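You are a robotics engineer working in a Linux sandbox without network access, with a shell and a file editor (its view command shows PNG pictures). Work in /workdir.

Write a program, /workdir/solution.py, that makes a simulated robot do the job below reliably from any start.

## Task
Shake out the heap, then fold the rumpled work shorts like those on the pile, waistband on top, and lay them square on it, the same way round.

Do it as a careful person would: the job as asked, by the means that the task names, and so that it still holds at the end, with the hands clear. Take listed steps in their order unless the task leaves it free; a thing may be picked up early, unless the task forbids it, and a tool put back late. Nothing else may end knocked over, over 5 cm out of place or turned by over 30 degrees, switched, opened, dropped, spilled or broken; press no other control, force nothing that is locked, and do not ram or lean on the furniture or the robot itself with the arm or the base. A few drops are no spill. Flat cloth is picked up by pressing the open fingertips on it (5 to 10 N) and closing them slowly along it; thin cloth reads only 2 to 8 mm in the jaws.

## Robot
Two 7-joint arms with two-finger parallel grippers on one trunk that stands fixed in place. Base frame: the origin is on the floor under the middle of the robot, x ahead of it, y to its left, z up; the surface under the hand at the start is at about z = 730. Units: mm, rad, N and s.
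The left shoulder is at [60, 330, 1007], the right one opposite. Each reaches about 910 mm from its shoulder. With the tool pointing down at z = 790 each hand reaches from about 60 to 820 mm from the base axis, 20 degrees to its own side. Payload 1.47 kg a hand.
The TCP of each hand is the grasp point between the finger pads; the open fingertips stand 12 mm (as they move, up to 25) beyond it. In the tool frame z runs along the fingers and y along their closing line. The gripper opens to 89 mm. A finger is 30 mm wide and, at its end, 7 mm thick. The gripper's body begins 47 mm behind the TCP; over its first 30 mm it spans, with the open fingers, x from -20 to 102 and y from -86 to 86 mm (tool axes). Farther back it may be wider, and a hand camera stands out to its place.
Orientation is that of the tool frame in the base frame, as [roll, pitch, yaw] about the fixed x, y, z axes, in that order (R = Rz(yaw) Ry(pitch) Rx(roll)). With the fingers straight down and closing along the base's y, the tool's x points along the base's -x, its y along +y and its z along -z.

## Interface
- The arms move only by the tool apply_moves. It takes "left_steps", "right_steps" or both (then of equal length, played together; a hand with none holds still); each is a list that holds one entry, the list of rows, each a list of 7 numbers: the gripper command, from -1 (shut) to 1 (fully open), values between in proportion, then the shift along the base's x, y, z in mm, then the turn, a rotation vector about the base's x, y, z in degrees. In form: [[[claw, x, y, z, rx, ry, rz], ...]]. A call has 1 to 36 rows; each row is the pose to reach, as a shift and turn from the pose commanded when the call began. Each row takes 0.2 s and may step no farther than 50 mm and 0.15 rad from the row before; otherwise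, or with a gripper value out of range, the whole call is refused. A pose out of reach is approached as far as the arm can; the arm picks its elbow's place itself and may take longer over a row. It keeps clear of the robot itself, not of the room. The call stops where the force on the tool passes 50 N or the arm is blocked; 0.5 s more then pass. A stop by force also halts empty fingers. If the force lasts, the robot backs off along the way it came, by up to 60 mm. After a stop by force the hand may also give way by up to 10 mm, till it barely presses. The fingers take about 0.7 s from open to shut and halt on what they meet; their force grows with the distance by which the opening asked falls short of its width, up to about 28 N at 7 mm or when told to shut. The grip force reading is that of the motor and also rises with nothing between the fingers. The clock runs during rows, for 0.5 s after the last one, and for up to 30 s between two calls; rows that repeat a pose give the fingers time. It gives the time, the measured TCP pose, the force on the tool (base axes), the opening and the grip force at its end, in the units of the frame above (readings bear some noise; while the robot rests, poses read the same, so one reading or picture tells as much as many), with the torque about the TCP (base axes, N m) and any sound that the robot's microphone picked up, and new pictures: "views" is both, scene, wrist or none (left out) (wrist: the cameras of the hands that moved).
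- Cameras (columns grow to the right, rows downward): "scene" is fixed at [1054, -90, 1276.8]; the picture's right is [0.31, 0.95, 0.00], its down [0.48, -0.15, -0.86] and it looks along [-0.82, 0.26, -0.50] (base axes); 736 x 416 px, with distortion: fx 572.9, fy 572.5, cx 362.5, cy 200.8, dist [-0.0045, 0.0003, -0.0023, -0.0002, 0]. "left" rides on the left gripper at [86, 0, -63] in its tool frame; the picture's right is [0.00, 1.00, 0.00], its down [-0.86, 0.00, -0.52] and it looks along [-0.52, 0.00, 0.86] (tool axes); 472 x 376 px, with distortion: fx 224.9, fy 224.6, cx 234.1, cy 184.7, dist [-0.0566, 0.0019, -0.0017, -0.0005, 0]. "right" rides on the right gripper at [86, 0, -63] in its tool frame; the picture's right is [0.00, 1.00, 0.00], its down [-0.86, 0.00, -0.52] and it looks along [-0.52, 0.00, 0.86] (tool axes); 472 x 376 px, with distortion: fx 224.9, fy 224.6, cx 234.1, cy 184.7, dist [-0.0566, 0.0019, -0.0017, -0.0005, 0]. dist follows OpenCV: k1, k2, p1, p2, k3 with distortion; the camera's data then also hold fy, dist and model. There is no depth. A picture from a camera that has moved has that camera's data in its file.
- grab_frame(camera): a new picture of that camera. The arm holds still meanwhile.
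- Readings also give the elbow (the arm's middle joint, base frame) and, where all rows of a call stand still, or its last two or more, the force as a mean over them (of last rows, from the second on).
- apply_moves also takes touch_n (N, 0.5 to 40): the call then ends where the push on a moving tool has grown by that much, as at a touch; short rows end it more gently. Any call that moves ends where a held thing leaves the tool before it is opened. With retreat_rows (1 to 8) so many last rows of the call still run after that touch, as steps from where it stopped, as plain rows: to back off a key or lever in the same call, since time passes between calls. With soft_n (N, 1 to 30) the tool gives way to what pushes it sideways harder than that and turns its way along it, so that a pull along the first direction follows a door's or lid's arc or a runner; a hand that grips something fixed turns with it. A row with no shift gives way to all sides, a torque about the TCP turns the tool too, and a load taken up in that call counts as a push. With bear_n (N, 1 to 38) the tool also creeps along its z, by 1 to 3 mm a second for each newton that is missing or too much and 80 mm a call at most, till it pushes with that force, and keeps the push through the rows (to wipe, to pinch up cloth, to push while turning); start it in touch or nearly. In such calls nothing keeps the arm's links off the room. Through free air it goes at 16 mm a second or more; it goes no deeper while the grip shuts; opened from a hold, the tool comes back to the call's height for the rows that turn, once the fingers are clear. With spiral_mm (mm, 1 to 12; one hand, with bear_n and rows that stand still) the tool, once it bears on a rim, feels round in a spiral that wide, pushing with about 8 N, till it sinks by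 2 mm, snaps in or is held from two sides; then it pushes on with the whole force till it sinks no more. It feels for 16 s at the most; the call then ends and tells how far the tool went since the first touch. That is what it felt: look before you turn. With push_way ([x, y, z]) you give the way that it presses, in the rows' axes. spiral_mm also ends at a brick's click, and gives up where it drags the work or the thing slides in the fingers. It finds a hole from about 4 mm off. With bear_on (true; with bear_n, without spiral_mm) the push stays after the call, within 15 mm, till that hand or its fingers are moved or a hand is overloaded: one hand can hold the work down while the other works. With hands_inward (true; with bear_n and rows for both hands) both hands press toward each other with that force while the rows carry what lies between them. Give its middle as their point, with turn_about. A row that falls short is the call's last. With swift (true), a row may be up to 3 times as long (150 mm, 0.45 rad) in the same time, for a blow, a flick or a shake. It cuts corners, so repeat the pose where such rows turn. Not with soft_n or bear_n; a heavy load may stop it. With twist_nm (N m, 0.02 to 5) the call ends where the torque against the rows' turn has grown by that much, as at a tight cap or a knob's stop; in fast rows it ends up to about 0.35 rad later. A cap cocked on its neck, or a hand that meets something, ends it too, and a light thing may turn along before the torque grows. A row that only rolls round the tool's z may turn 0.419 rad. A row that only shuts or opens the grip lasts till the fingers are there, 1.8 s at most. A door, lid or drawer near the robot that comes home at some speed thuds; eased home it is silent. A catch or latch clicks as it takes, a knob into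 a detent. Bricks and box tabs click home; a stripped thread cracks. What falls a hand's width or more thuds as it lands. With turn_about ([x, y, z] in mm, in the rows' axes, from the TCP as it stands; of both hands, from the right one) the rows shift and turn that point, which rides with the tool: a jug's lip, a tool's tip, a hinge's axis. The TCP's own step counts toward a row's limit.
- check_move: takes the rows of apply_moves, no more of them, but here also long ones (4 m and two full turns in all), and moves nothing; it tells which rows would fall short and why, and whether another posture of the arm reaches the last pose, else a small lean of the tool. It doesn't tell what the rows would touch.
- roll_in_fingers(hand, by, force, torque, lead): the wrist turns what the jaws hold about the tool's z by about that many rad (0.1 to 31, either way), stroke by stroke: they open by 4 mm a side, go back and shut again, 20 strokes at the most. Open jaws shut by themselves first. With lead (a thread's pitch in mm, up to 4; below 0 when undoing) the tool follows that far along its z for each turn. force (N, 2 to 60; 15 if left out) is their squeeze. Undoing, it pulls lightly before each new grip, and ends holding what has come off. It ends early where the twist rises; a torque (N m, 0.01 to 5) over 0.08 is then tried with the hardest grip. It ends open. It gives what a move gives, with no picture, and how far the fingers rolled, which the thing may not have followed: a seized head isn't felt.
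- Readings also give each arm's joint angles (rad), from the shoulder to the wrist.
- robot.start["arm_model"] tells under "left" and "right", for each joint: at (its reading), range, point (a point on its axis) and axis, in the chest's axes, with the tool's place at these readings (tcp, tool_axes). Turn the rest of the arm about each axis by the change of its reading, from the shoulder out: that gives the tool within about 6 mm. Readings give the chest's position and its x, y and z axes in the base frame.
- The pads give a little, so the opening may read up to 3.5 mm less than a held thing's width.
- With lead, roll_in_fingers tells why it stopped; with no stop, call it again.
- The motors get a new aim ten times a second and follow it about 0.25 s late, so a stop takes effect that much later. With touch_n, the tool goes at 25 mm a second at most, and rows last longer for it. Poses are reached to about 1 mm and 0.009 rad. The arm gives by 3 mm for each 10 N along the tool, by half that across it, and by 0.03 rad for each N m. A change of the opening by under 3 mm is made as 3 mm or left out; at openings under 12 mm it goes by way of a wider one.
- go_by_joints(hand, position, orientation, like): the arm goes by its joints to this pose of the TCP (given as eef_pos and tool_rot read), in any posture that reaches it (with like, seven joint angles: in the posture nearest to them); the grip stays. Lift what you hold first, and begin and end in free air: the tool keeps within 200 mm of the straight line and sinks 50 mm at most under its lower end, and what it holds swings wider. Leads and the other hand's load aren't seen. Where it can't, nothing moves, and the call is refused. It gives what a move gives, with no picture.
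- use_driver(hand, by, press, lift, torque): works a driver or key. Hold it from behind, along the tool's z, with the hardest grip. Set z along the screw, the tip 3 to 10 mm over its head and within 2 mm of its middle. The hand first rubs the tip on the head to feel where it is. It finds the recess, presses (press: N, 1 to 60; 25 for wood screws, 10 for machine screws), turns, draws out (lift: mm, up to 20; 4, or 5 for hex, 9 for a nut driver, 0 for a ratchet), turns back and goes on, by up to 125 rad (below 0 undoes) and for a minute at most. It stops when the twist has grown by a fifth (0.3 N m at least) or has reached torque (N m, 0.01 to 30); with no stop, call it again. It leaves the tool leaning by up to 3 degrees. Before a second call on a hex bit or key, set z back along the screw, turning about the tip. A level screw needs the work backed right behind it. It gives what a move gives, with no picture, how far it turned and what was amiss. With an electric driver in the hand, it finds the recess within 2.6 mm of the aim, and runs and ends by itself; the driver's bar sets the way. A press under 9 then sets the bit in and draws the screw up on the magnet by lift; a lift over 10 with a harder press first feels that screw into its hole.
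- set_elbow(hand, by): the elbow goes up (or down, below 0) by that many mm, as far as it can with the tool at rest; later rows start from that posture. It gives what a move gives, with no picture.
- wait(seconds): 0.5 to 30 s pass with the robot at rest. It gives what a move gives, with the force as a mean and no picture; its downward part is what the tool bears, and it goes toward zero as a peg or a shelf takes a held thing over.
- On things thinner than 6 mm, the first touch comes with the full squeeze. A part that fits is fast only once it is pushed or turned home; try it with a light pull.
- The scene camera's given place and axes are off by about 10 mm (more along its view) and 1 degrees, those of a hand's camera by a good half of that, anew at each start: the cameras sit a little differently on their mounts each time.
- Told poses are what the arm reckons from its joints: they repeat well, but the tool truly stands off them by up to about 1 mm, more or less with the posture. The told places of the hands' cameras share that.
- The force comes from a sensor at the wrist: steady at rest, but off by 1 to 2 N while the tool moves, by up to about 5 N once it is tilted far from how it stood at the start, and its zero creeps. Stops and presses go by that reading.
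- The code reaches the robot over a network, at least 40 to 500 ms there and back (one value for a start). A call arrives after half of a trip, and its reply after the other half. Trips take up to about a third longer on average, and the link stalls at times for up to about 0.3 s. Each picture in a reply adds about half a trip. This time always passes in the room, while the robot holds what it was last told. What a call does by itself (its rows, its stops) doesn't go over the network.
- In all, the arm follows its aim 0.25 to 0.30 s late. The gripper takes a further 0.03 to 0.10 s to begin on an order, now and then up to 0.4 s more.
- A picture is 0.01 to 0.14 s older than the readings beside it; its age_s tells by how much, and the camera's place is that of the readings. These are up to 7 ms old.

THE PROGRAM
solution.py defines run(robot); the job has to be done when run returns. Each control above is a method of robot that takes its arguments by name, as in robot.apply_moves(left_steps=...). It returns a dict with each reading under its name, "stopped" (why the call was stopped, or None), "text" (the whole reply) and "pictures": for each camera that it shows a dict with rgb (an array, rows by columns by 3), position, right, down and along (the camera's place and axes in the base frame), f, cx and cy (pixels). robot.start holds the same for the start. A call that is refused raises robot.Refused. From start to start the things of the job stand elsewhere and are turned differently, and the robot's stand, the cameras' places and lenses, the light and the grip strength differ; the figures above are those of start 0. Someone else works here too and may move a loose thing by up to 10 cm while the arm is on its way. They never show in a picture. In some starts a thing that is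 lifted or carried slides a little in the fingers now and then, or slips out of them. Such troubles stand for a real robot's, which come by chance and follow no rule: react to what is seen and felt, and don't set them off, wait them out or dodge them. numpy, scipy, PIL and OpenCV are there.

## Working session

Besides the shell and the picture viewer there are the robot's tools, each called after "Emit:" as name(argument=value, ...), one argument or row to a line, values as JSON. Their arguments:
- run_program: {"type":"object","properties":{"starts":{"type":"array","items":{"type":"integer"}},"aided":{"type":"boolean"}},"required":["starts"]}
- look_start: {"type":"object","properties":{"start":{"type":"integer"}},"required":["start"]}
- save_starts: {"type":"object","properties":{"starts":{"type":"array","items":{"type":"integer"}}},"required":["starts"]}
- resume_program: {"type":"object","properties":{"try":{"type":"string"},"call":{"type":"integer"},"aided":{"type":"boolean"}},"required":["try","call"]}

Start 0 reads:
t: 0.0
left_eef_pos: [379.4, 264.8, 1060.5]
left_tool_rot: [3.139, 0.0, 3.141]
left_wrist_force: [0.0, 0.0, 0.0]
left_moment: [0.0, 0.0, 0.0]
left_width: 88.7
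left_finger_force: 0.1
left_joint angles: [1.391, -0.869, -0.771, 2.215, -0.564, 1.621, -2.344]
left_elbow: [60.1, 533.1, 1225.1]
right_eef_pos: [388.4, -51.1, 1048.5]
right_tool_rot: [3.14, -0.002, 3.138]
right_wrist_force: [0.0, 0.0, 0.0]
right_moment: [0.0, 0.0, 0.0]
right_width: 88.7
right_finger_force: 0.0
right_joint angles: [0.628, -0.166, 0.068, 1.984, 0.014, 1.321, -2.447]
right_elbow: [60.9, -325.2, 1305.3]
chest position: [0.0, -0.2, 1006.9]
chest axes: [[1.0, 0.0, 0.0], [0.0, 1.0, 0.0], [0.0, 0.0, 1.0]]
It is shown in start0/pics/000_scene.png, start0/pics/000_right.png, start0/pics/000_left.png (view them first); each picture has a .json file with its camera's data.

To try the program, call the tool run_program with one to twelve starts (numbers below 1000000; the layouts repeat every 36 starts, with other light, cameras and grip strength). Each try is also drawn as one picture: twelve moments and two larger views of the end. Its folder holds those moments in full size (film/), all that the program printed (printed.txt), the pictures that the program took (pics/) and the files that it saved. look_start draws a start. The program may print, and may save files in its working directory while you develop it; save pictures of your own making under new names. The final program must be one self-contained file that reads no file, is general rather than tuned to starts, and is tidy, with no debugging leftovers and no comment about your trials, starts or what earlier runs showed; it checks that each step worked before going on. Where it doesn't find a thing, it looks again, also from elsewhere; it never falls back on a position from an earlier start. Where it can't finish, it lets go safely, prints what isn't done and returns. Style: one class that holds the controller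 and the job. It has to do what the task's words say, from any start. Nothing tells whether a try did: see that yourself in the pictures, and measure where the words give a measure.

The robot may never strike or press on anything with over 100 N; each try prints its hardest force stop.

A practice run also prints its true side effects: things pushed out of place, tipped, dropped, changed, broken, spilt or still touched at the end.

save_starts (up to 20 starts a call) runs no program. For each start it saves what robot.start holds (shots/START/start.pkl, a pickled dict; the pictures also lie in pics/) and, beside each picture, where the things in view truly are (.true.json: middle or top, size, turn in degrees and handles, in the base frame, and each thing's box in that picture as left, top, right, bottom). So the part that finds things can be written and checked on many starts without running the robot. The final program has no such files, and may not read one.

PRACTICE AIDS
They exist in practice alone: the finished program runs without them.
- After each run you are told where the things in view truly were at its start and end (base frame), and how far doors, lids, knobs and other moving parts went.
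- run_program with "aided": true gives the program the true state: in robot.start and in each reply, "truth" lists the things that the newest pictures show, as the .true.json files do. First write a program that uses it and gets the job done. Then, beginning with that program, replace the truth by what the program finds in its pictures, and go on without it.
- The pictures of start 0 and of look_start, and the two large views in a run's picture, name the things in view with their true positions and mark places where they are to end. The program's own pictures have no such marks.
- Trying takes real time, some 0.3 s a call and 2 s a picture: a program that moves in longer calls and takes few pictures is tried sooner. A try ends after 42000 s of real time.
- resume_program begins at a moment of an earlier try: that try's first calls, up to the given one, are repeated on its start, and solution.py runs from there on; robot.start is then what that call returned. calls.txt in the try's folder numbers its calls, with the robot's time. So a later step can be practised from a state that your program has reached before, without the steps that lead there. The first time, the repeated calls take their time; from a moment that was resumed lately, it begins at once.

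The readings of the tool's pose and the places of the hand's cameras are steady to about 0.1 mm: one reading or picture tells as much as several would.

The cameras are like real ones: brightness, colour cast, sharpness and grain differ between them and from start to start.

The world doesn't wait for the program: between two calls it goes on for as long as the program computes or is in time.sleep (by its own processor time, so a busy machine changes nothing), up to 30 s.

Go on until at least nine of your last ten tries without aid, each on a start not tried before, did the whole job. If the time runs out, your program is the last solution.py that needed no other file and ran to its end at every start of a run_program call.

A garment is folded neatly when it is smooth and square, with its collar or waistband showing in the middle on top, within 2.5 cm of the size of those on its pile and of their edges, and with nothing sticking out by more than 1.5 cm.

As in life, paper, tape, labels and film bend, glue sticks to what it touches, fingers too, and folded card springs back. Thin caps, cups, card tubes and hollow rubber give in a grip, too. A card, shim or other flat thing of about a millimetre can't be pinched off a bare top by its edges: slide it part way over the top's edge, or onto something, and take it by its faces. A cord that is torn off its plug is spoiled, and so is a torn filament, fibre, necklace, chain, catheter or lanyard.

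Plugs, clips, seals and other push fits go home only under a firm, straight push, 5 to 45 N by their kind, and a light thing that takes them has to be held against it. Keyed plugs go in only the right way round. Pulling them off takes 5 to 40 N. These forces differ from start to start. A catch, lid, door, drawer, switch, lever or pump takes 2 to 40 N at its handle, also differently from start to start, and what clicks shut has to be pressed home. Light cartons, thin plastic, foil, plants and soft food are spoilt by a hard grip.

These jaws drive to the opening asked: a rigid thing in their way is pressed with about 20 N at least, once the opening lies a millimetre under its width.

```bash
cd /workdir; ls -laR . | head -50; nproc; free -g; python3 -c "import sys, numpy, scipy, cv2; print(sys.version, numpy.__version__, scipy.__version__, cv2.__version__)"; pip list 2>/dev/null
```

```text
.:
total 16
drwxr-xr-x  4 agent agent 4096 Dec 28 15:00 .
drwxr-xr-x 22 root  root  4096 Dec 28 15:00 ..
drwxr-xr-x  2 agent agent 4096 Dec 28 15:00 pics
drwxr-xr-x  3 agent agent 4096 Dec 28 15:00 start0

./pics:
total 8
drwxr-xr-x 2 agent agent 4096 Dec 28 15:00 .
drwxr-xr-x 4 agent agent 4096 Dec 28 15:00 ..

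./start0:
total 12
drwxr-xr-x 3 agent agent 4096 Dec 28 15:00 .
drwxr-xr-x 4 agent agent 4096 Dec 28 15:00 ..
drwxr-xr-x 2 agent agent 4096 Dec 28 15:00 pics

./start0/pics:
total 908
drwxr-xr-x 2 agent agent   4096 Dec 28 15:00 .
drwxr-xr-x 3 agent agent   4096 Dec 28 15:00 ..
-rw-r--r-- 1 agent agent    273 Jan  1  1970 000_left.json
-rw-r--r-- 1 agent agent 218414 Jan  1  1970 000_left.png
-rw-r--r-- 1 agent agent    273 Jan  1  1970 000_right.json
-rw-r--r-- 1 agent agent 220315 Jan  1  1970 000_right.png
-rw-r--r-- 1 agent agent    276 Jan  1  1970 000_scene.json
-rw-r--r-- 1 agent agent 463568 Jan  1  1970 000_scene.png
2
               total        used        free      shared  buff/cache   available
Mem:               3           0           3           0           0           3
Swap:              0           0           0
3.13.15 (main, Aug  5 2026, 12:25:43) [GCC 15.3.0] 2.3.5 1.16.1 4.12.0
```

View /workdir/start0/pics/000_scene.png

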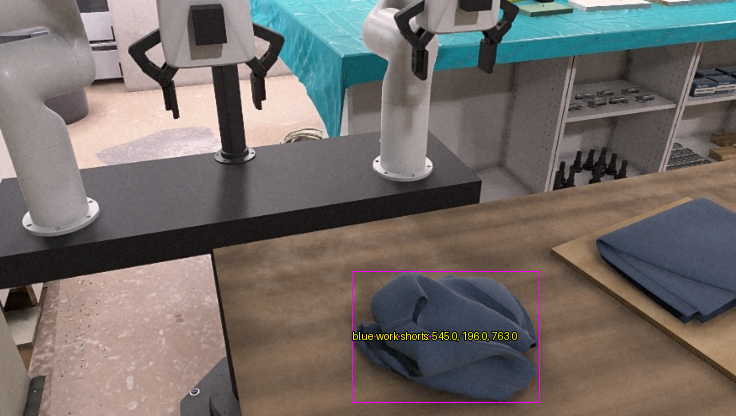

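View /workdir/start0/pics/000_right.png

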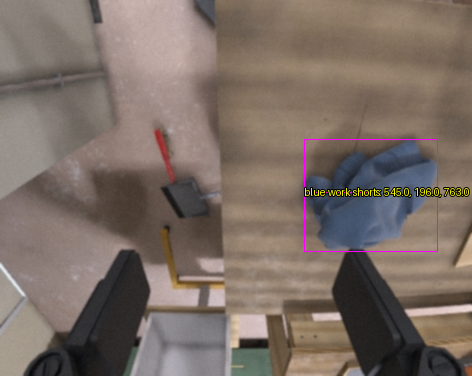

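View /workdir/start0/pics/000_left.png

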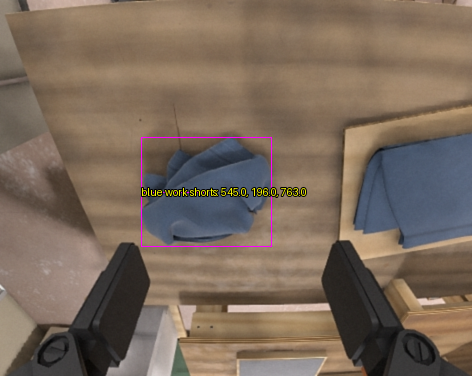

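Emit:
save_starts(
  starts=[0,1,2,3,4,5,6,7,8,9,10,11,12,13,14,15,16,17,18,19],
)

```text
shots/0: start.pkl, pics/000_scene.true.json, pics/000_right.true.json, pics/000_left.true.json
shots/1: start.pkl, pics/000_scene.true.json, pics/000_right.true.json, pics/000_left.true.json
shots/2: start.pkl, pics/000_scene.true.json, pics/000_right.true.json, pics/000_left.true.json
shots/3: start.pkl, pics/000_scene.true.json, pics/000_right.true.json, pics/000_left.true.json
shots/4: start.pkl, pics/000_scene.true.json, pics/000_right.true.json, pics/000_left.true.json
shots/5: start.pkl, pics/000_scene.true.json, pics/000_right.true.json, pics/000_left.true.json
shots/6: start.pkl, pics/000_scene.true.json, pics/000_right.true.json, pics/000_left.true.json
shots/7: start.pkl, pics/000_scene.true.json, pics/000_right.true.json, pics/000_left.true.json
shots/8: start.pkl, pics/000_scene.true.json, pics/000_right.true.json, pics/000_left.true.json
shots/9: start.pkl, pics/000_scene.true.json, pics/000_right.true.json, pics/000_left.true.json
shots/10: start.pkl, pics/000_scene.true.json, pics/000_right.true.json, pics/000_left.true.json
shots/11: start.pkl, pics/000_scene.true.json, pics/000_right.true.json, pics/000_left.true.json
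shots/12: start.pkl, pics/000_scene.true.json, pics/000_right.true.json, pics/000_left.true.json
shots/13: start.pkl, pics/000_scene.true.json, pics/000_right.true.json, pics/000_left.true.json
shots/14: start.pkl, pics/000_scene.true.json, pics/000_right.true.json, pics/000_left.true.json
shots/15: start.pkl, pics/000_scene.true.json, pics/000_right.true.json, pics/000_left.true.json
shots/16: start.pkl, pics/000_scene.true.json, pics/000_right.true.json, pics/000_left.true.json
shots/17: start.pkl, pics/000_scene.true.json, pics/000_right.true.json, pics/000_left.true.json
shots/18: start.pkl, pics/000_scene.true.json, pics/000_right.true.json, pics/000_left.true.json
shots/19: start.pkl, pics/000_scene.true.json, pics/000_right.true.json, pics/000_left.true.json
```

```bash
cd /workdir; cat start0/pics/*.json; ls -R shots | head -40
```

```text
{"position": [292.8, 265.6, 1124.8], "right": [0.0001, 1.0, 0.0006], "down": [0.8555, -0.0004, 0.5177], "along": [0.5177, 0.0004, -0.8555], "f": 224.9, "cx": 234.1, "cy": 184.7, "fy": 224.6, "dist": [-0.0566, 0.0019, -0.0017, -0.0005, 0], "model": "radial", "age_s": 0.026}{"position": [301.7, -50.3, 1112.5], "right": [0.0028, 1.0, 0.0018], "down": [0.8563, -0.0033, 0.5165], "along": [0.5165, 0.0001, -0.8563], "f": 224.9, "cx": 234.1, "cy": 184.7, "fy": 224.6, "dist": [-0.0566, 0.0019, -0.0017, -0.0005, 0], "model": "radial", "age_s": 0.031}{"position": [1054.0, -90.0, 1276.8], "right": [0.3054, 0.9522, 0.0], "down": [0.4795, -0.1538, -0.8639], "along": [-0.8227, 0.2639, -0.5036], "f": 572.9, "cx": 362.5, "cy": 200.8, "fy": 572.5, "dist": [-0.0045, 0.0003, -0.0023, -0.0002, 0], "model": "radial", "age_s": 0.089}shots:
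0
1
10
11
12
13
14
15
16
17
18
19
2
3
4
5
6
7
8
9

shots/0:
pics
start.pkl

shots/0/pics:
000_left.json
000_left.png
000_left.true.json
000_right.json
000_right.png
000_right.true.json
000_scene.json
000_scene.png
000_scene.true.json

shots/1:
pics
start.pkl
```

Emit:
save_starts(
  starts=[20,21,22,23,24,25,26,27,28,29,30,31,32,33,34,35],
)

```text
shots/20: start.pkl, pics/000_scene.true.json, pics/000_right.true.json, pics/000_left.true.json
shots/21: start.pkl, pics/000_scene.true.json, pics/000_right.true.json, pics/000_left.true.json
shots/22: start.pkl, pics/000_scene.true.json, pics/000_right.true.json, pics/000_left.true.json
shots/23: start.pkl, pics/000_scene.true.json, pics/000_right.true.json, pics/000_left.true.json
shots/24: start.pkl, pics/000_scene.true.json, pics/000_right.true.json, pics/000_left.true.json
shots/25: start.pkl, pics/000_scene.true.json, pics/000_right.true.json, pics/000_left.true.json
shots/26: start.pkl, pics/000_scene.true.json, pics/000_right.true.json, pics/000_left.true.json
shots/27: start.pkl, pics/000_scene.true.json, pics/000_right.true.json, pics/000_left.true.json
shots/28: start.pkl, pics/000_scene.true.json, pics/000_right.true.json, pics/000_left.true.json
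shots/29: start.pkl, pics/000_scene.true.json, pics/000_right.true.json, pics/000_left.true.json
shots/30: start.pkl, pics/000_scene.true.json, pics/000_right.true.json, pics/000_left.true.json
shots/31: start.pkl, pics/000_scene.true.json, pics/000_right.true.json, pics/000_left.true.json
shots/32: start.pkl, pics/000_scene.true.json, pics/000_right.true.json, pics/000_left.true.json
shots/33: start.pkl, pics/000_scene.true.json, pics/000_right.true.json, pics/000_left.true.json
shots/34: start.pkl, pics/000_scene.true.json, pics/000_right.true.json, pics/000_left.true.json
shots/35: start.pkl, pics/000_scene.true.json, pics/000_right.true.json, pics/000_left.true.json
```

```bash
cd /workdir; cat shots/0/pics/*.true.json; echo; python3 -c "
import pickle
s=pickle.load(open('shots/0/start.pkl','rb'))
for k,v in s.items():
    if k=='pictures':
        for c,p in v.items():
            print(c,{a:(b if a!='rgb' else b.shape) for a,b in p.items()})
    else: print(k,':',v)
"
for i in $(seq 0 19); do echo $i; cat shots/$i/pics/000_scene.true.json; echo; done
```

```text
{"time_s": 0.0, "things": [{"name": "blue work shorts", "centre": [545.0, 196.0, 763.0], "corners": [[426.0, 256.0, 740.0], [507.0, 82.0, 731.0], [666.0, 232.0, 741.0], [558.0, 330.0, 736.0]], "top_z": 852.0, "own_corners": [[596.0, 187.0, 731.0], [591.0, 305.0, 731.0], [482.0, 318.0, 733.0], [456.0, 169.0, 733.0]], "lies_open": 0.18, "neck": [528.0, 273.0, 731.0], "box": [141, 137, 271, 246]}]}{"time_s": 0.0, "things": [{"name": "blue work shorts", "centre": [545.0, 196.0, 763.0], "corners": [[426.0, 256.0, 740.0], [507.0, 82.0, 731.0], [666.0, 232.0, 741.0], [558.0, 330.0, 736.0]], "top_z": 852.0, "own_corners": [[596.0, 187.0, 731.0], [591.0, 305.0, 731.0], [482.0, 318.0, 733.0], [456.0, 169.0, 733.0]],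 "lies_open": 0.18, "neck": [528.0, 273.0, 731.0], "box": [304, 139, 437, 251]}]}{"time_s": 0.0, "things": [{"name": "blue work shorts", "centre": [545.0, 196.0, 763.0], "corners": [[426.0, 256.0, 740.0], [507.0, 82.0, 731.0], [666.0, 232.0, 741.0], [558.0, 330.0, 736.0]], "top_z": 852.0, "own_corners": [[596.0, 187.0, 731.0], [591.0, 305.0, 731.0], [482.0, 318.0, 733.0], [456.0, 169.0, 733.0]], "lies_open": 0.18, "neck": [528.0, 273.0, 731.0], "box": [352, 271, 539, 402]}]}
stopped : None
text : t: 0.0
left_eef_pos: [379.4, 264.8, 1060.5]
left_tool_rot: [3.139, 0.0, 3.141]
left_wrist_force: [0.0, 0.0, 0.0]
left_moment: [0.0, 0.0, 0.0]
left_width: 88.7
left_finger_force: 0.1
left_joint angles: [1.391, -0.869, -0.771, 2.215, -0.564, 1.621, -2.344]
left_elbow: [60.1, 533.1, 1225.1]
right_eef_pos: [388.4, -51.1, 1048.5]
right_tool_rot: [3.14, -0.002, 3.138]
right_wrist_force: [0.0, 0.0, 0.0]
right_moment: [0.0, 0.0, 0.0]
right_width: 88.7
right_finger_force: 0.0
right_joint angles: [0.628, -0.166, 0.068, 1.984, 0.014, 1.321, -2.447]
right_elbow: [60.9, -325.2, 1305.3]
chest position: [0.0, -0.2, 1006.9]
chest axes: [[1.0, 0.0, 0.0], [0.0, 1.0, 0.0], [0.0, 0.0, 1.0]]
t : 0.0
left_eef_pos : [379.4, 264.8, 1060.5]
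left_tool_rot : [3.139, 0.0, 3.141]
left_wrist_force : [0.0, 0.0, 0.0]
left_moment : [0.0, 0.0, 0.0]
left_width : 88.7
left_finger_force : 0.1
left_joint angles : [1.391, -0.869, -0.771, 2.215, -0.564, 1.621, -2.344]
left_elbow : [60.1, 533.1, 1225.1]
right_eef_pos : [388.4, -51.1, 1048.5]
right_tool_rot : [3.14, -0.002, 3.138]
right_wrist_force : [0.0, 0.0, 0.0]
right_moment : [0.0, 0.0, 0.0]
right_width : 88.7
right_finger_force : 0.0
right_joint angles : [0.628, -0.166, 0.068, 1.984, 0.014, 1.321, -2.447]
right_elbow : [60.9, -325.2, 1305.3]
chest position : [0.0, -0.2, 1006.9]
chest axes : [[1.0, 0.0, 0.0], [0.0, 1.0, 0.0], [0.0, 0.0, 1.0]]
scene {'position': array([1054. ,  -90. , 1276.8]), 'right': array([0.3054, 0.9522, 0.    ]), 'down': array([ 0.4795, -0.1538, -0.8639]), 'along': array([-0.8227,  0.2639, -0.5036]), 'f': 572.9, 'cx': 362.5, 'cy': 200.8, 'fy': 572.5, 'dist': array([-0.0045,  0.0003, -0.0023, -0.0002,  0.    ]), 'model': 'radial', 'age_s': 0.089, 'rgb': (416, 736, 3)}
right {'position': array([ 301.7,  -50.3, 1112.5]), 'right': array([0.0028, 1.    , 0.0018]), 'down': array([ 0.8563, -0.0033,  0.5165]), 'along': array([ 5.165e-01,  1.000e-04, -8.563e-01]), 'f': 224.9, 'cx': 234.1, 'cy': 184.7, 'fy': 224.6, 'dist': array([-0.0566,  0.0019, -0.0017, -0.0005,  0.    ]), 'model': 'radial', 'age_s': 0.031, 'rgb': (376, 472, 3)}
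left {'position': array([ 292.8,  265.6, 1124.8]), 'right': array([1.e-04, 1.e+00, 6.e-04]), 'down': array([ 8.555e-01, -4.000e-04,  5.177e-01]), 'along': array([ 5.177e-01,  4.000e-04, -8.555e-01]), 'f': 224.9, 'cx': 234.1, 'cy': 184.7, 'fy': 224.6, 'dist': array([-0.0566,  0.0019, -0.0017, -0.0005,  0.    ]), 'model': 'radial', 'age_s': 0.026, 'rgb': (376, 472, 3)}
arm_model : {'left': {'at': [1.39068, -0.86935, -0.77161, 2.21482, -0.56357, 1.62176, -2.3438], 'range': [[-3.05433, 3.05433], [-2.02458, 2.05949], [-3.05433, 3.05433], [-0.05236, 3.15905], [-3.05433, 3.05433], [-1.65806, 3.10669], [-3.05433, 3.05433]], 'point': [[60.0, 330.0, 0.0], [60.0, 330.0, 0.0], [19.9, 550.2, 189.1], [60.3, 532.9, 217.8], [326.3, 319.1, 300.6], [326.3, 319.1, 300.6], [379.4, 264.8, 203.5]], 'axis': [[0.0, 0.0, -1.0], [0.9838, 0.1791, 0.0], [0.1368, -0.7515, -0.6454], [0.6246, 0.5711, -0.5326], [-0.697, 0.7153, -0.0504], [0.7161, 0.6979, 0.001], [-0.0003, -0.0011, 1.0]], 'slides': [False, False, False, False, False, False, False], 'tcp': [379.4, 264.9, 53.7], 'tool_axes': [[-1.0, 0.0005, -0.0003], [0.0005, 1.0, 0.0011], [0.0003, 0.0011, -1.0]]}, 'right': {'at': [0.62884, -0.16528, 0.06789, 1.98461, 0.01396, 1.32121, -2.44643], 'range': [[-3.05433, 3.05433], [-2.02458, 2.05949], [-3.05433, 3.05433], [-0.05236, 3.15905], [-3.05433, 3.05433], [-1.65806, 3.10669], [-3.05433, 3.05433]], 'point': [[60.0, -330.0, 0.0], [60.0, -330.0, 0.0], [21.0, -358.4, 289.0], [60.7, -325.1, 297.6], [330.2, -100.1, 288.4], [330.2, -100.1, 288.4], [388.6, -51.4, 191.4]], 'axis': [[0.0, 0.0, 1.0], [-0.5883, 0.8087, 0.0], [-0.133, -0.0968, 0.9864], [-0.6411, 0.7674, -0.0112], [0.7456, 0.6192, -0.2464], [-0.6385, 0.7696, 0.0023], [-0.0009, 0.0022, -1.0]], 'slides': [False, False, False, False, False, False, False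], 'tcp': [388.4, -51.0, 41.6], 'tool_axes': [[-1.0, 0.0027, 0.0009], [0.0027, 1.0, 0.0022], [-0.0009, 0.0022, -1.0]]}}
0
{"time_s": 0.0, "things": [{"name": "blue work shorts", "centre": [545.0, 196.0, 763.0], "corners": [[426.0, 256.0, 740.0], [507.0, 82.0, 731.0], [666.0, 232.0, 741.0], [558.0, 330.0, 736.0]], "top_z": 852.0, "own_corners": [[596.0, 187.0, 731.0], [591.0, 305.0, 731.0], [482.0, 318.0, 733.0], [456.0, 169.0, 733.0]], "lies_open": 0.18, "neck": [528.0, 273.0, 731.0], "box": [352, 271, 539, 402]}]}
1
{"time_s": 0.0, "things": [{"name": "blue work shorts", "centre": [544.0, 224.0, 763.0], "corners": [[424.0, 188.0, 741.0], [532.0, 90.0, 736.0], [664.0, 164.0, 740.0], [583.0, 339.0, 731.0]], "top_z": 852.0, "own_corners": [[494.0, 234.0, 731.0], [499.0, 115.0, 731.0], [607.0, 102.0, 733.0], [634.0, 252.0, 733.0]], "lies_open": 0.18, "neck": [562.0, 147.0, 731.0], "box": [361, 212, 517, 379]}]}
2
{"time_s": 0.0, "things": [{"name": "blue work shorts", "centre": [533.0, 217.0, 763.0], "corners": [[421.0, 347.0, 764.0], [480.0, 73.0, 740.0], [663.0, 164.0, 735.0], [654.0, 287.0, 741.0]], "top_z": 844.0, "own_corners": [[511.0, 264.0, 731.0], [502.0, 151.0, 731.0], [501.0, 158.0, 761.0], [476.0, 222.0, 732.0]], "lies_open": 0.2, "neck": [554.0, 130.0, 782.0], "box": [259, 268, 495, 419]}]}
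3
{"time_s": 0.0, "things": [{"name": "blue work shorts", "centre": [533.0, 217.0, 763.0], "corners": [[421.0, 347.0, 764.0], [480.0, 73.0, 740.0], [663.0, 164.0, 735.0], [654.0, 287.0, 741.0]], "top_z": 844.0, "own_corners": [[511.0, 264.0, 731.0], [502.0, 151.0, 731.0], [501.0, 158.0, 761.0], [476.0, 222.0, 732.0]], "lies_open": 0.2, "neck": [554.0, 130.0, 782.0], "box": [277, 230, 478, 410]}, {"name": "folded blue work shorts", "centre": [515.0, 604.0, 766.0], "size": [317.0, 278.0, 16.0], "yaw": -109.0, "tilt": 0, "foot_top_z": [758.0, 774.0], "box": [545, 238, 749, 419]}, {"name": "folded blue work shorts", "centre": [519.0, 617.0, 750.0], "size": [317.0, 278.0, 16.0], "yaw": -112.0, "tilt": 0, "foot_top_z": [739.0, 760.0], "box": [546, 320, 644, 419]}, {"name": "clothes board", "centre": [521.0, 607.0, 736.0], "size": [360.0, 360.0, 12.0], "yaw": -110.0, "tilt": 0, "foot_top_z": [730.0, 742.0], "box": [491, 224, 749, 419]}]}
4
{"time_s": 0.0, "things": [{"name": "blue work shorts", "centre": [544.0, 224.0, 763.0], "corners": [[424.0, 188.0, 741.0], [532.0, 90.0, 736.0], [664.0, 164.0, 740.0], [583.0, 339.0, 731.0]], "top_z": 852.0, "own_corners": [[494.0, 234.0, 731.0], [499.0, 115.0, 731.0], [607.0, 102.0, 733.0], [634.0, 252.0, 733.0]], "lies_open": 0.18, "neck": [562.0, 147.0, 731.0], "box": [244, 257, 445, 419]}]}
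5
{"time_s": 0.0, "things": [{"name": "blue work shorts", "centre": [545.0, 196.0, 763.0], "corners": [[426.0, 257.0, 740.0], [507.0, 82.0, 731.0], [666.0, 232.0, 741.0], [558.0, 330.0, 736.0]], "top_z": 852.0, "own_corners": [[596.0, 187.0, 731.0], [591.0, 305.0, 731.0], [482.0, 318.0, 733.0], [456.0, 169.0, 733.0]], "lies_open": 0.18, "neck": [528.0, 274.0, 731.0], "box": [247, 228, 439, 411]}, {"name": "folded blue work shorts", "centre": [486.0, 564.0, 766.0], "size": [317.0, 278.0, 16.0], "yaw": -83.0, "tilt": 0, "foot_top_z": [758.0, 774.0], "box": [475, 356, 644, 419]}]}
6
{"time_s": 0.0, "things": [{"name": "blue work shorts", "centre": [545.0, 224.0, 763.0], "corners": [[424.0, 188.0, 741.0], [532.0, 90.0, 736.0], [664.0, 164.0, 740.0], [583.0, 338.0, 731.0]], "top_z": 852.0, "own_corners": [[494.0, 233.0, 731.0], [499.0, 115.0, 731.0], [608.0, 102.0, 733.0], [634.0, 251.0, 733.0]], "lies_open": 0.18, "neck": [562.0, 147.0, 731.0], "box": [309, 214, 487, 376]}, {"name": "folded blue work shorts", "centre": [571.0, 609.0, 766.0], "size": [317.0, 278.0, 16.0], "yaw": -70.0, "tilt": 0, "foot_top_z": [758.0, 774.0], "box": [540, 157, 749, 338]}, {"name": "folded blue work shorts", "centre": [558.0, 619.0, 750.0], "size": [317.0, 278.0, 16.0], "yaw": -73.0, "tilt": 0, "foot_top_z": [739.0, 760.0], "box": [556, 259, 749, 346]}, {"name": "clothes board", "centre": [573.0, 616.0, 736.0], "size": [360.0, 360.0, 12.0], "yaw": -72.0, "tilt": 0, "foot_top_z": [730.0, 742.0], "box": [492, 146, 749, 419]}]}
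7
{"time_s": 0.0, "things": [{"name": "blue work shorts", "centre": [545.0, 196.0, 763.0], "corners": [[426.0, 256.0, 740.0], [507.0, 82.0, 731.0], [666.0, 232.0, 741.0], [558.0, 330.0, 736.0]], "top_z": 852.0, "own_corners": [[596.0, 187.0, 731.0], [591.0, 305.0, 731.0], [482.0, 318.0, 733.0], [456.0, 169.0, 733.0]], "lies_open": 0.18, "neck": [528.0, 273.0, 731.0], "box": [248, 269, 430, 419]}, {"name": "folded blue work shorts", "centre": [522.0, 681.0, 766.0], "size": [317.0, 278.0, 16.0], "yaw": -109.0, "tilt": 0, "foot_top_z": [758.0, 774.0]}, {"name": "folded blue work shorts", "centre": [525.0, 694.0, 750.0], "size": [317.0, 278.0, 16.0], "yaw": -112.0, "tilt": 0, "foot_top_z": [739.0, 760.0]}, {"name": "clothes board", "centre": [527.0, 684.0, 736.0], "size": [360.0, 360.0, 12.0], "yaw": -110.0, "tilt": 0, "foot_top_z": [730.0, 742.0]}]}
8
{"time_s": 0.0, "things": [{"name": "blue work shorts", "centre": [545.0, 196.0, 763.0], "corners": [[426.0, 257.0, 740.0], [507.0, 82.0, 731.0], [666.0, 232.0, 741.0], [558.0, 330.0, 736.0]], "top_z": 852.0, "own_corners": [[596.0, 187.0, 731.0], [591.0, 305.0, 731.0], [482.0, 318.0, 733.0], [456.0, 169.0, 733.0]], "lies_open": 0.18, "neck": [528.0, 274.0, 731.0], "box": [224, 265, 421, 419]}, {"name": "folded blue work shorts", "centre": [508.0, 689.0, 766.0], "size": [317.0, 278.0, 16.0], "yaw": -97.0, "tilt": 0, "foot_top_z": [758.0, 774.0], "box": [587, 350, 748, 418]}, {"name": "clothes board", "centre": [512.0, 694.0, 736.0], "size": [360.0, 360.0, 12.0], "yaw": -98.0, "tilt": 0, "foot_top_z": [730.0, 742.0], "box": [562, 332, 748, 419]}, {"name": "folded blue work shorts", "centre": [501.0, 697.0, 750.0], "size": [317.0, 278.0, 16.0], "yaw": -99.0, "tilt": 0, "foot_top_z": [739.0, 760.0]}]}
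9
{"time_s": 0.0, "things": [{"name": "blue work shorts", "centre": [534.0, 217.0, 763.0], "corners": [[421.0, 347.0, 764.0], [480.0, 73.0, 740.0], [663.0, 164.0, 735.0], [654.0, 287.0, 741.0]], "top_z": 844.0, "own_corners": [[511.0, 264.0, 731.0], [502.0, 151.0, 731.0], [501.0, 157.0, 761.0], [477.0, 222.0, 732.0]], "lies_open": 0.2, "neck": [554.0, 129.0, 782.0], "box": [277, 227, 480, 400]}]}
10
{"time_s": 0.0, "things": [{"name": "blue work shorts", "centre": [533.0, 217.0, 763.0], "corners": [[421.0, 347.0, 764.0], [480.0, 73.0, 740.0], [663.0, 164.0, 735.0], [654.0, 287.0, 741.0]], "top_z": 844.0, "own_corners": [[511.0, 264.0, 731.0], [502.0, 151.0, 731.0], [501.0, 158.0, 761.0], [476.0, 222.0, 732.0]], "lies_open": 0.2, "neck": [554.0, 130.0, 782.0], "box": [288, 206, 506, 405]}, {"name": "folded blue work shorts", "centre": [516.0, 607.0, 766.0], "size": [317.0, 278.0, 16.0], "yaw": -90.0, "tilt": 0, "foot_top_z": [758.0, 774.0], "box": [587, 215, 749, 388]}, {"name": "folded blue work shorts", "centre": [508.0, 605.0, 750.0], "size": [317.0, 278.0, 16.0], "yaw": -92.0, "tilt": 0, "foot_top_z": [739.0, 760.0], "box": [598, 289, 749, 405]}, {"name": "clothes board", "centre": [520.0, 612.0, 736.0], "size": [360.0, 360.0, 12.0], "yaw": -91.0, "tilt": 0, "foot_top_z": [730.0, 742.0], "box": [547, 209, 749, 419]}]}
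11
{"time_s": 0.0, "things": [{"name": "blue work shorts", "centre": [545.0, 224.0, 763.0], "corners": [[424.0, 188.0, 741.0], [532.0, 90.0, 736.0], [664.0, 164.0, 740.0], [583.0, 338.0, 731.0]], "top_z": 852.0, "own_corners": [[494.0, 233.0, 731.0], [499.0, 115.0, 731.0], [608.0, 102.0, 733.0], [634.0, 251.0, 733.0]], "lies_open": 0.18, "neck": [562.0, 147.0, 731.0], "box": [378, 231, 533, 394]}, {"name": "folded blue work shorts", "centre": [491.0, 562.0, 766.0], "size": [317.0, 278.0, 16.0], "yaw": -89.0, "tilt": 0, "foot_top_z": [758.0, 774.0], "box": [463, 132, 675, 244]}, {"name": "folded blue work shorts", "centre": [483.0, 559.0, 750.0], "size": [317.0, 278.0, 16.0], "yaw": -92.0, "tilt": 0, "foot_top_z": [739.0, 760.0], "box": [469, 195, 679, 250]}, {"name": "clothes board", "centre": [495.0, 567.0, 736.0], "size": [360.0, 360.0, 12.0], "yaw": -90.0, "tilt": 0, "foot_top_z": [730.0, 742.0], "box": [426, 131, 705, 308]}]}
12
{"time_s": 0.0, "things": [{"name": "blue work shorts", "centre": [545.0, 224.0, 763.0], "corners": [[424.0, 188.0, 741.0], [532.0, 90.0, 736.0], [664.0, 164.0, 740.0], [583.0, 338.0, 731.0]], "top_z": 852.0, "own_corners": [[494.0, 233.0, 731.0], [499.0, 115.0, 731.0], [608.0, 102.0, 733.0], [634.0, 251.0, 733.0]], "lies_open": 0.18, "neck": [562.0, 147.0, 731.0], "box": [327, 229, 521, 400]}, {"name": "folded blue work shorts", "centre": [474.0, 646.0, 766.0], "size": [317.0, 278.0, 16.0], "yaw": -93.0, "tilt": 0, "foot_top_z": [758.0, 774.0], "box": [574, 155, 749, 296]}, {"name": "clothes board", "centre": [478.0, 651.0, 736.0], "size": [360.0, 360.0, 12.0], "yaw": -94.0, "tilt": 0, "foot_top_z": [730.0, 742.0], "box": [534, 152, 749, 349]}, {"name": "folded blue work shorts", "centre": [465.0, 649.0, 750.0], "size": [317.0, 278.0, 16.0],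 "yaw": -96.0, "tilt": 0, "foot_top_z": [739.0, 760.0], "box": [583, 206, 749, 306]}]}
13
{"time_s": 0.0, "things": [{"name": "blue work shorts", "centre": [544.0, 224.0, 763.0], "corners": [[424.0, 188.0, 741.0], [532.0, 90.0, 736.0], [664.0, 164.0, 740.0], [583.0, 339.0, 731.0]], "top_z": 852.0, "own_corners": [[494.0, 234.0, 731.0], [499.0, 115.0, 731.0], [607.0, 102.0, 733.0], [634.0, 252.0, 733.0]], "lies_open": 0.18, "neck": [562.0, 147.0, 731.0], "box": [339, 182, 499, 351]}, {"name": "folded blue work shorts", "centre": [541.0, 641.0, 766.0], "size": [317.0, 278.0, 16.0], "yaw": -97.0, "tilt": 0, "foot_top_z": [758.0, 774.0], "box": [468, 71, 682, 179]}, {"name": "clothes board", "centre": [545.0, 646.0, 736.0], "size": [360.0, 360.0, 12.0], "yaw": -98.0, "tilt": 0, "foot_top_z": [730.0, 742.0], "box": [431, 70, 712, 241]}, {"name": "folded blue work shorts", "centre": [534.0, 649.0, 750.0], "size": [317.0, 278.0, 16.0], "yaw": -99.0, "tilt": 0, "foot_top_z": [739.0, 760.0], "box": [473, 133, 685, 185]}]}
14
{"time_s": 0.0, "things": [{"name": "blue work shorts", "centre": [544.0, 224.0, 763.0], "corners": [[424.0, 188.0, 741.0], [532.0, 90.0, 736.0], [664.0, 164.0, 740.0], [583.0, 339.0, 731.0]], "top_z": 852.0, "own_corners": [[494.0, 234.0, 731.0], [499.0, 115.0, 731.0], [607.0, 102.0, 733.0], [634.0, 252.0, 733.0]], "lies_open": 0.18, "neck": [562.0, 147.0, 731.0], "box": [342, 242, 536, 411]}, {"name": "folded blue work shorts", "centre": [589.0, 586.0, 766.0], "size": [317.0, 278.0, 16.0], "yaw": -73.0, "tilt": 0, "foot_top_z": [758.0, 774.0], "box": [571, 214, 749, 368]}, {"name": "folded blue work shorts", "centre": [580.0, 594.0, 750.0], "size": [317.0, 278.0, 16.0], "yaw": -76.0, "tilt": 0, "foot_top_z": [739.0, 760.0], "box": [577, 287, 749, 376]}, {"name":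 "clothes board", "centre": [591.0, 592.0, 736.0], "size": [360.0, 360.0, 12.0], "yaw": -75.0, "tilt": 0, "foot_top_z": [730.0, 742.0], "box": [521, 209, 749, 419]}]}
15
{"time_s": 0.0, "things": [{"name": "blue work shorts", "centre": [545.0, 224.0, 763.0], "corners": [[424.0, 188.0, 741.0], [532.0, 90.0, 736.0], [664.0, 164.0, 740.0], [583.0, 338.0, 731.0]], "top_z": 852.0, "own_corners": [[494.0, 233.0, 731.0], [499.0, 115.0, 731.0], [608.0, 102.0, 733.0], [634.0, 251.0, 733.0]], "lies_open": 0.18, "neck": [562.0, 147.0, 731.0], "box": [357, 205, 511, 371]}, {"name": "folded blue work shorts", "centre": [572.0, 633.0, 766.0], "size": [317.0, 278.0, 16.0], "yaw": -77.0, "tilt": 0, "foot_top_z": [758.0, 774.0], "box": [490, 88, 667, 211]}, {"name": "folded blue work shorts", "centre": [566.0, 639.0, 750.0], "size": [317.0, 278.0, 16.0], "yaw": -79.0, "tilt": 0, "foot_top_z": [739.0, 760.0], "box": [490, 130, 671, 216]}, {"name": "clothes board", "centre": [574.0, 639.0, 736.0], "size": [360.0, 360.0, 12.0], "yaw": -78.0, "tilt": 0, "foot_top_z": [730.0, 742.0], "box": [455, 87, 691, 260]}]}
16
{"time_s": 0.0, "things": [{"name": "blue work shorts", "centre": [545.0, 196.0, 763.0], "corners": [[426.0, 256.0, 740.0], [507.0, 82.0, 731.0], [666.0, 232.0, 741.0], [558.0, 330.0, 736.0]], "top_z": 852.0, "own_corners": [[596.0, 187.0, 731.0], [591.0, 305.0, 731.0], [482.0, 318.0, 733.0], [456.0, 169.0, 733.0]], "lies_open": 0.18, "neck": [528.0, 273.0, 731.0], "box": [275, 237, 461, 395]}, {"name": "folded blue work shorts", "centre": [556.0, 700.0, 766.0], "size": [317.0, 278.0, 16.0], "yaw": -89.0, "tilt": 0, "foot_top_z": [758.0, 774.0], "box": [625, 312, 749, 418]}, {"name": "clothes board", "centre": [559.0, 705.0, 736.0], "size": [360.0, 360.0, 12.0], "yaw": -90.0, "tilt":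 0, "foot_top_z": [730.0, 742.0], "box": [597, 289, 749, 418]}, {"name": "folded blue work shorts", "centre": [548.0, 697.0, 750.0], "size": [317.0, 278.0, 16.0], "yaw": -92.0, "tilt": 0, "foot_top_z": [739.0, 760.0]}]}
17
{"time_s": 0.0, "things": [{"name": "blue work shorts", "centre": [534.0, 217.0, 763.0], "corners": [[421.0, 347.0, 764.0], [480.0, 73.0, 740.0], [663.0, 164.0, 735.0], [654.0, 287.0, 741.0]], "top_z": 844.0, "own_corners": [[511.0, 264.0, 731.0], [502.0, 151.0, 731.0], [501.0, 157.0, 761.0], [477.0, 222.0, 732.0]], "lies_open": 0.2, "neck": [554.0, 129.0, 782.0], "box": [246, 278, 514, 419]}]}
18
{"time_s": 0.0, "things": [{"name": "blue work shorts", "centre": [533.0, 217.0, 763.0], "corners": [[421.0, 347.0, 764.0], [480.0, 73.0, 740.0], [663.0, 164.0, 735.0], [654.0, 287.0, 741.0]], "top_z": 844.0, "own_corners": [[511.0, 264.0, 731.0], [502.0, 151.0, 731.0], [501.0, 158.0, 761.0], [476.0, 222.0, 732.0]], "lies_open": 0.2, "neck": [554.0, 130.0, 782.0], "box": [239, 249, 455, 419]}, {"name": "folded blue work shorts", "centre": [502.0, 653.0, 766.0], "size": [317.0, 278.0, 16.0], "yaw": -83.0, "tilt": 0, "foot_top_z": [758.0, 774.0], "box": [539, 355, 727, 419]}, {"name": "folded blue work shorts", "centre": [495.0, 655.0, 750.0], "size": [317.0, 278.0, 16.0], "yaw": -85.0, "tilt": 0, "foot_top_z": [739.0, 760.0]}, {"name": "clothes board", "centre": [505.0, 659.0, 736.0], "size": [360.0, 360.0, 12.0], "yaw": -84.0, "tilt": 0, "foot_top_z": [730.0, 742.0], "box": [511, 320, 748, 419]}]}
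19
{"time_s": 0.0, "things": [{"name": "blue work shorts", "centre": [534.0, 217.0, 763.0], "corners": [[421.0, 347.0, 764.0], [480.0, 73.0, 740.0], [663.0, 164.0, 735.0], [654.0, 287.0, 741.0]], "top_z": 844.0, "own_corners": [[511.0, 264.0, 731.0], [502.0, 151.0, 731.0], [501.0, 157.0, 761.0], [477.0, 222.0, 732.0]], "lies_open": 0.2, "neck": [554.0, 129.0, 782.0], "box": [289, 213, 490, 395]}]}
```

Emit:
look_start(
  start=1,
)

```text
t: 0.0
left_eef_pos: [438.4, 304.2, 1024.0]
left_tool_rot: [3.14, -0.002, -3.141]
left_wrist_force: [0.0, 0.0, 0.0]
left_moment: [0.0, 0.0, 0.0]
left_width: 88.7
left_finger_force: 0.0
left_joint angles: [0.901, -0.452, -0.695, 2.203, -0.295, 1.309, -2.806]
left_elbow: [29.0, 423.2, 1288.0]
right_eef_pos: [388.5, -48.6, 1071.2]
right_tool_rot: [3.142, 0.0, 3.142]
right_wrist_force: [0.0, 0.0, 0.0]
right_moment: [0.0, 0.0, 0.0]
right_width: 88.7
right_finger_force: 0.0
right_joint angles: [0.637, -0.159, 0.065, 1.915, 0.01, 1.386, -2.443]
right_elbow: [62.1, -324.2, 1305.0]
chest position: [-0.0, -0.1, 1007.0]
chest axes: [[1.0, 0.0004, 0.0], [-0.0004, 1.0, 0.0], [0.0, 0.0, 1.0]]
pictures: runs/003_start1/pics/000_scene.png, runs/003_start1/pics/000_right.png, runs/003_start1/pics/000_left.png
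```

```bash
cd /workdir; mkdir -p tmp; cat > mont.py <<'E'
import sys, cv2, numpy as np
def montage(ims, cols, scale=1.0, labels=None):
    out=[]
    h=max(i.shape[0] for i in ims); w=max(i.shape[1] for i in ims)
    for k,i in enumerate(ims):
        if i.ndim==2: i=cv2.cvtColor(i,cv2.COLOR_GRAY2BGR)
        c=np.zeros((h,w,3),np.uint8); c[:i.shape[0],:i.shape[1]]=i
        c=cv2.resize(c,None,fx=scale,fy=scale,interpolation=cv2.INTER_AREA if scale<1 else cv2.INTER_CUBIC)
        if labels: cv2.putText(c,str(labels[k]),(4,16),0,0.5,(0,255,255),1,cv2.LINE_AA)
        out.append(c)
    while len(out)%cols: out.append(np.zeros_like(out[0]))
    return np.vstack([np.hstack(out[i:i+cols]) for i in range(0,len(out),cols)])
if __name__=='__main__':
    o,cols,scale=sys.argv[1],int(sys.argv[2]),float(sys.argv[3])
    fs=sys.argv[4:]
    cv2.imwrite(o,montage([cv2.imread(f) for f in fs],cols,scale,['/'.join(f.split('/')[-3::2]) for f in fs]))
E
python3 mont.py tmp/a.png 6 0.6 $(for i in $(seq 0 35); do echo shots/$i/pics/000_left.png; done)
python3 mont.py tmp/b.png 6 0.42 $(for i in $(seq 0 35); do echo shots/$i/pics/000_scene.png; done)
python3 - <<'E'
import json,pickle
for i in range(36):
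    th={}
    for c in('scene','left','right'):
        for t in json.load(open(f'/workdir/shots/{i}/pics/000_{c}.true.json'))['things']:
            t.pop('box',None); th[(t['name'],tuple(t['centre']))]=t
    s=pickle.load(open(f'/workdir/shots/{i}/start.pkl','rb'))
    print(i,[(k[0][:6],k[1],t.get('yaw'),t.get('size')) if 'size' in t and 0 else (k[0][:6],k[1],t.get('yaw')) for k,t in th.items()],s['pictures']['scene']['position'],s['chest position'])
E
```

```text
0 [('blue w', (545.0, 196.0, 763.0), None)] [1054.   -90.  1276.8] [0.0, -0.2, 1006.9]
1 [('blue w', (544.0, 224.0, 763.0), None)] [ 824.9 -264.7 1405.5] [-0.0, -0.1, 1007.0]
2 [('blue w', (533.0, 217.0, 763.0), None)] [ 738.   450.5 1469.8] [-0.0, -0.1, 1007.1]
3 [('blue w', (533.0, 217.0, 763.0), None), ('folded', (515.0, 604.0, 766.0), -109.0), ('folded', (519.0, 617.0, 750.0), -112.0), ('clothe', (521.0, 607.0, 736.0), -110.0)] [1042.5  286.3 1401. ] [-0.2, 0.0, 1007.0]
4 [('blue w', (544.0, 224.0, 763.0), None)] [ 844.7  522.4 1343.4] [-0.1, -0.0, 1007.0]
5 [('blue w', (545.0, 196.0, 763.0), None), ('folded', (486.0, 564.0, 766.0), -83.0)] [ 736.6  512.9 1432.1] [-0.1, -0.0, 1007.1]
6 [('blue w', (545.0, 224.0, 763.0), None), ('folded', (571.0, 609.0, 766.0), -70.0), ('folded', (558.0, 619.0, 750.0), -73.0), ('clothe', (573.0, 616.0, 736.0), -72.0)] [ 938.1   89.6 1449.3] [-0.1, -0.0, 1007.1]
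7 [('blue w', (545.0, 196.0, 763.0), None), ('folded', (522.0, 681.0, 766.0), -109.0), ('folded', (525.0, 694.0, 750.0), -112.0), ('clothe', (527.0, 684.0, 736.0), -110.0)] [ 792.7  622.8 1422.3] [0.1, -0.1, 1007.0]
8 [('blue w', (545.0, 196.0, 763.0), None), ('folded', (508.0, 689.0, 766.0), -97.0), ('clothe', (512.0, 694.0, 736.0), -98.0), ('folded', (501.0, 697.0, 750.0), -99.0)] [1020.8  555.  1282.4] [-0.1, -0.2, 1007.0]
9 [('blue w', (534.0, 217.0, 763.0), None)] [ 957.9  455.9 1379. ] [-0.1, 0.0, 1006.9]
10 [('blue w', (533.0, 217.0, 763.0), None), ('folded', (516.0, 607.0, 766.0), -90.0), ('folded', (508.0, 605.0, 750.0), -92.0), ('clothe', (520.0, 612.0, 736.0), -91.0)] [1020.6  179.8 1312.9] [-0.1, 0.2, 1006.9]
11 [('blue w', (545.0, 224.0, 763.0), None), ('folded', (491.0, 562.0, 766.0), -89.0), ('folded', (483.0, 559.0, 750.0), -92.0), ('clothe', (495.0, 567.0, 736.0), -90.0)] [ 886.3 -251.4 1391.8] [-0.2, -0.0, 1007.0]
12 [('blue w', (545.0, 224.0, 763.0), None), ('folded', (474.0, 646.0, 766.0), -93.0), ('clothe', (478.0, 651.0, 736.0), -94.0), ('folded', (465.0, 649.0, 750.0), -96.0)] [ 981.4   49.3 1372.7] [0.1, -0.0, 1007.0]
13 [('blue w', (544.0, 224.0, 763.0), None), ('folded', (541.0, 641.0, 766.0), -97.0), ('clothe', (545.0, 646.0, 736.0), -98.0), ('folded', (534.0, 649.0, 750.0), -99.0)] [ 854.8 -242.8 1379.6] [-0.0, 0.1, 1007.1]
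14 [('blue w', (544.0, 224.0, 763.0), None), ('folded', (589.0, 586.0, 766.0), -73.0), ('folded', (580.0, 594.0, 750.0), -76.0), ('clothe', (591.0, 592.0, 736.0), -75.0)] [1055.9    9.6 1305.7] [0.0, -0.0, 1007.0]
15 [('blue w', (545.0, 224.0, 763.0), None), ('folded', (572.0, 633.0, 766.0), -77.0), ('folded', (566.0, 639.0, 750.0), -79.0), ('clothe', (574.0, 639.0, 736.0), -78.0)] [ 801.5 -262.5 1442.9] [-0.2, -0.1, 1007.0]
16 [('blue w', (545.0, 196.0, 763.0), None), ('folded', (556.0, 700.0, 766.0), -89.0), ('clothe', (559.0, 705.0, 736.0), -90.0), ('folded', (548.0, 697.0, 750.0), -92.0)] [ 967.1  367.6 1389.1] [-0.2, 0.0, 1007.2]
17 [('blue w', (534.0, 217.0, 763.0), None)] [ 817.5  629.5 1235.4] [0.0, -0.1, 1007.0]
18 [('blue w', (533.0, 217.0, 763.0), None), ('folded', (502.0, 653.0, 766.0), -83.0), ('folded', (495.0, 655.0, 750.0), -85.0), ('clothe', (505.0, 659.0, 736.0), -84.0)] [ 805.8  473.8 1486.7] [0.0, 0.1, 1007.0]
19 [('blue w', (534.0, 217.0, 763.0), None)] [ 908.   245.7 1480.9] [-0.1, -0.0, 1007.0]
20 [('blue w', (533.0, 217.0, 763.0), None), ('folded', (582.0, 619.0, 766.0), -102.0), ('folded', (580.0, 629.0, 750.0), -104.0), ('clothe', (587.0, 623.0, 736.0), -103.0)] [ 721.1  567.3 1431.8] [-0.1, -0.1, 1007.0]
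21 [('blue w', (545.0, 196.0, 763.0), None), ('folded', (495.0, 619.0, 766.0), -90.0), ('folded', (487.0, 617.0, 750.0), -93.0), ('clothe', (499.0, 624.0, 736.0), -91.0)] [1074.7  182.6 1245.4] [-0.0, -0.0, 1007.0]
22 [('blue w', (545.0, 196.0, 763.0), None), ('folded', (598.0, 629.0, 766.0), -86.0), ('folded', (591.0, 629.0, 750.0), -88.0)] [ 932.1  144.6 1439.9] [0.2, 0.0, 1006.9]
23 [('blue w', (544.0, 224.0, 763.0), None), ('folded', (521.0, 668.0, 766.0), -104.0), ('clothe', (526.0, 672.0, 736.0), -105.0), ('folded', (520.0, 678.0, 750.0), -106.0)] [ 914.2  -46.3 1435.8] [-0.1, -0.1, 1007.2]
24 [('blue w', (545.0, 196.0, 763.0), None), ('folded', (578.0, 675.0, 766.0), -71.0), ('folded', (566.0, 684.0, 750.0), -74.0), ('clothe', (580.0, 681.0, 736.0), -72.0)] [ 896.8  420.  1454.4] [0.1, 0.1, 1007.0]
25 [('blue w', (533.0, 217.0, 763.0), None), ('folded', (577.0, 614.0, 766.0), -106.0), ('clothe', (583.0, 618.0, 736.0), -107.0), ('folded', (579.0, 626.0, 750.0), -109.0)] [1066.1  364.8 1258.9] [-0.1, -0.1, 1006.9]
26 [('blue w', (533.0, 217.0, 763.0), None), ('folded', (566.0, 589.0, 766.0), -77.0), ('folded', (560.0, 594.0, 750.0), -80.0), ('clothe', (569.0, 595.0, 736.0), -78.0)] [1010.6    8.1 1392.2] [0.1, -0.0, 1006.9]
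27 [('blue w', (545.0, 196.0, 763.0), None), ('folded', (569.0, 637.0, 766.0), -102.0), ('clothe', (574.0, 641.0, 736.0), -104.0), ('folded', (567.0, 647.0, 750.0), -105.0)] [ 762.6  549.6 1362.8] [-0.1, -0.1, 1007.0]
28 [('blue w', (533.0, 217.0, 763.0), None), ('folded', (587.0, 654.0, 766.0), -71.0), ('folded', (575.0, 663.0, 750.0), -74.0), ('clothe', (589.0, 661.0, 736.0), -72.0)] [ 947.6  241.7 1512.3] [0.1, -0.1, 1007.1]
29 [('blue w', (545.0, 196.0, 763.0), None), ('folded', (466.0, 683.0, 766.0), -79.0)] [1048.2  113.3 1272.8] [0.0, 0.1, 1007.0]
30 [('blue w', (545.0, 196.0, 763.0), None), ('folded', (555.0, 639.0, 766.0), -104.0), ('folded', (555.0, 650.0, 750.0), -107.0), ('clothe', (560.0, 643.0, 736.0), -106.0)] [ 994.4  325.  1437.5] [0.1, 0.1, 1006.9]
31 [('blue w', (545.0, 196.0, 763.0), None), ('folded', (563.0, 525.0, 766.0), -86.0), ('folded', (556.0, 526.0, 750.0), -88.0), ('clothe', (566.0, 531.0, 736.0), -87.0)] [ 912.6  165.2 1443.2] [-0.1, 0.0, 1007.0]
32 [('blue w', (533.0, 217.0, 763.0), None), ('folded', (564.0, 641.0, 766.0), -83.0), ('folded', (558.0, 643.0, 750.0), -86.0), ('clothe', (568.0, 646.0, 736.0), -85.0)] [1070.8  414.1 1325.9] [0.1, -0.1, 1006.8]
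33 [('blue w', (545.0, 196.0, 763.0), None)] [1008.2   49.4 1420. ] [-0.1, -0.2, 1006.9]
34 [('blue w', (533.0, 217.0, 763.0), None), ('folded', (486.0, 612.0, 766.0), -88.0), ('folded', (478.0, 611.0, 750.0), -91.0), ('clothe', (489.0, 618.0, 736.0), -89.0)] [ 836.3  440.1 1489.3] [-0.2, 0.1, 1007.1]
35 [('blue w', (545.0, 224.0, 763.0), None), ('folded', (476.0, 555.0, 766.0), -78.0)] [1011.   -83.5 1378.7] [0.1, -0.1, 1006.9]
```

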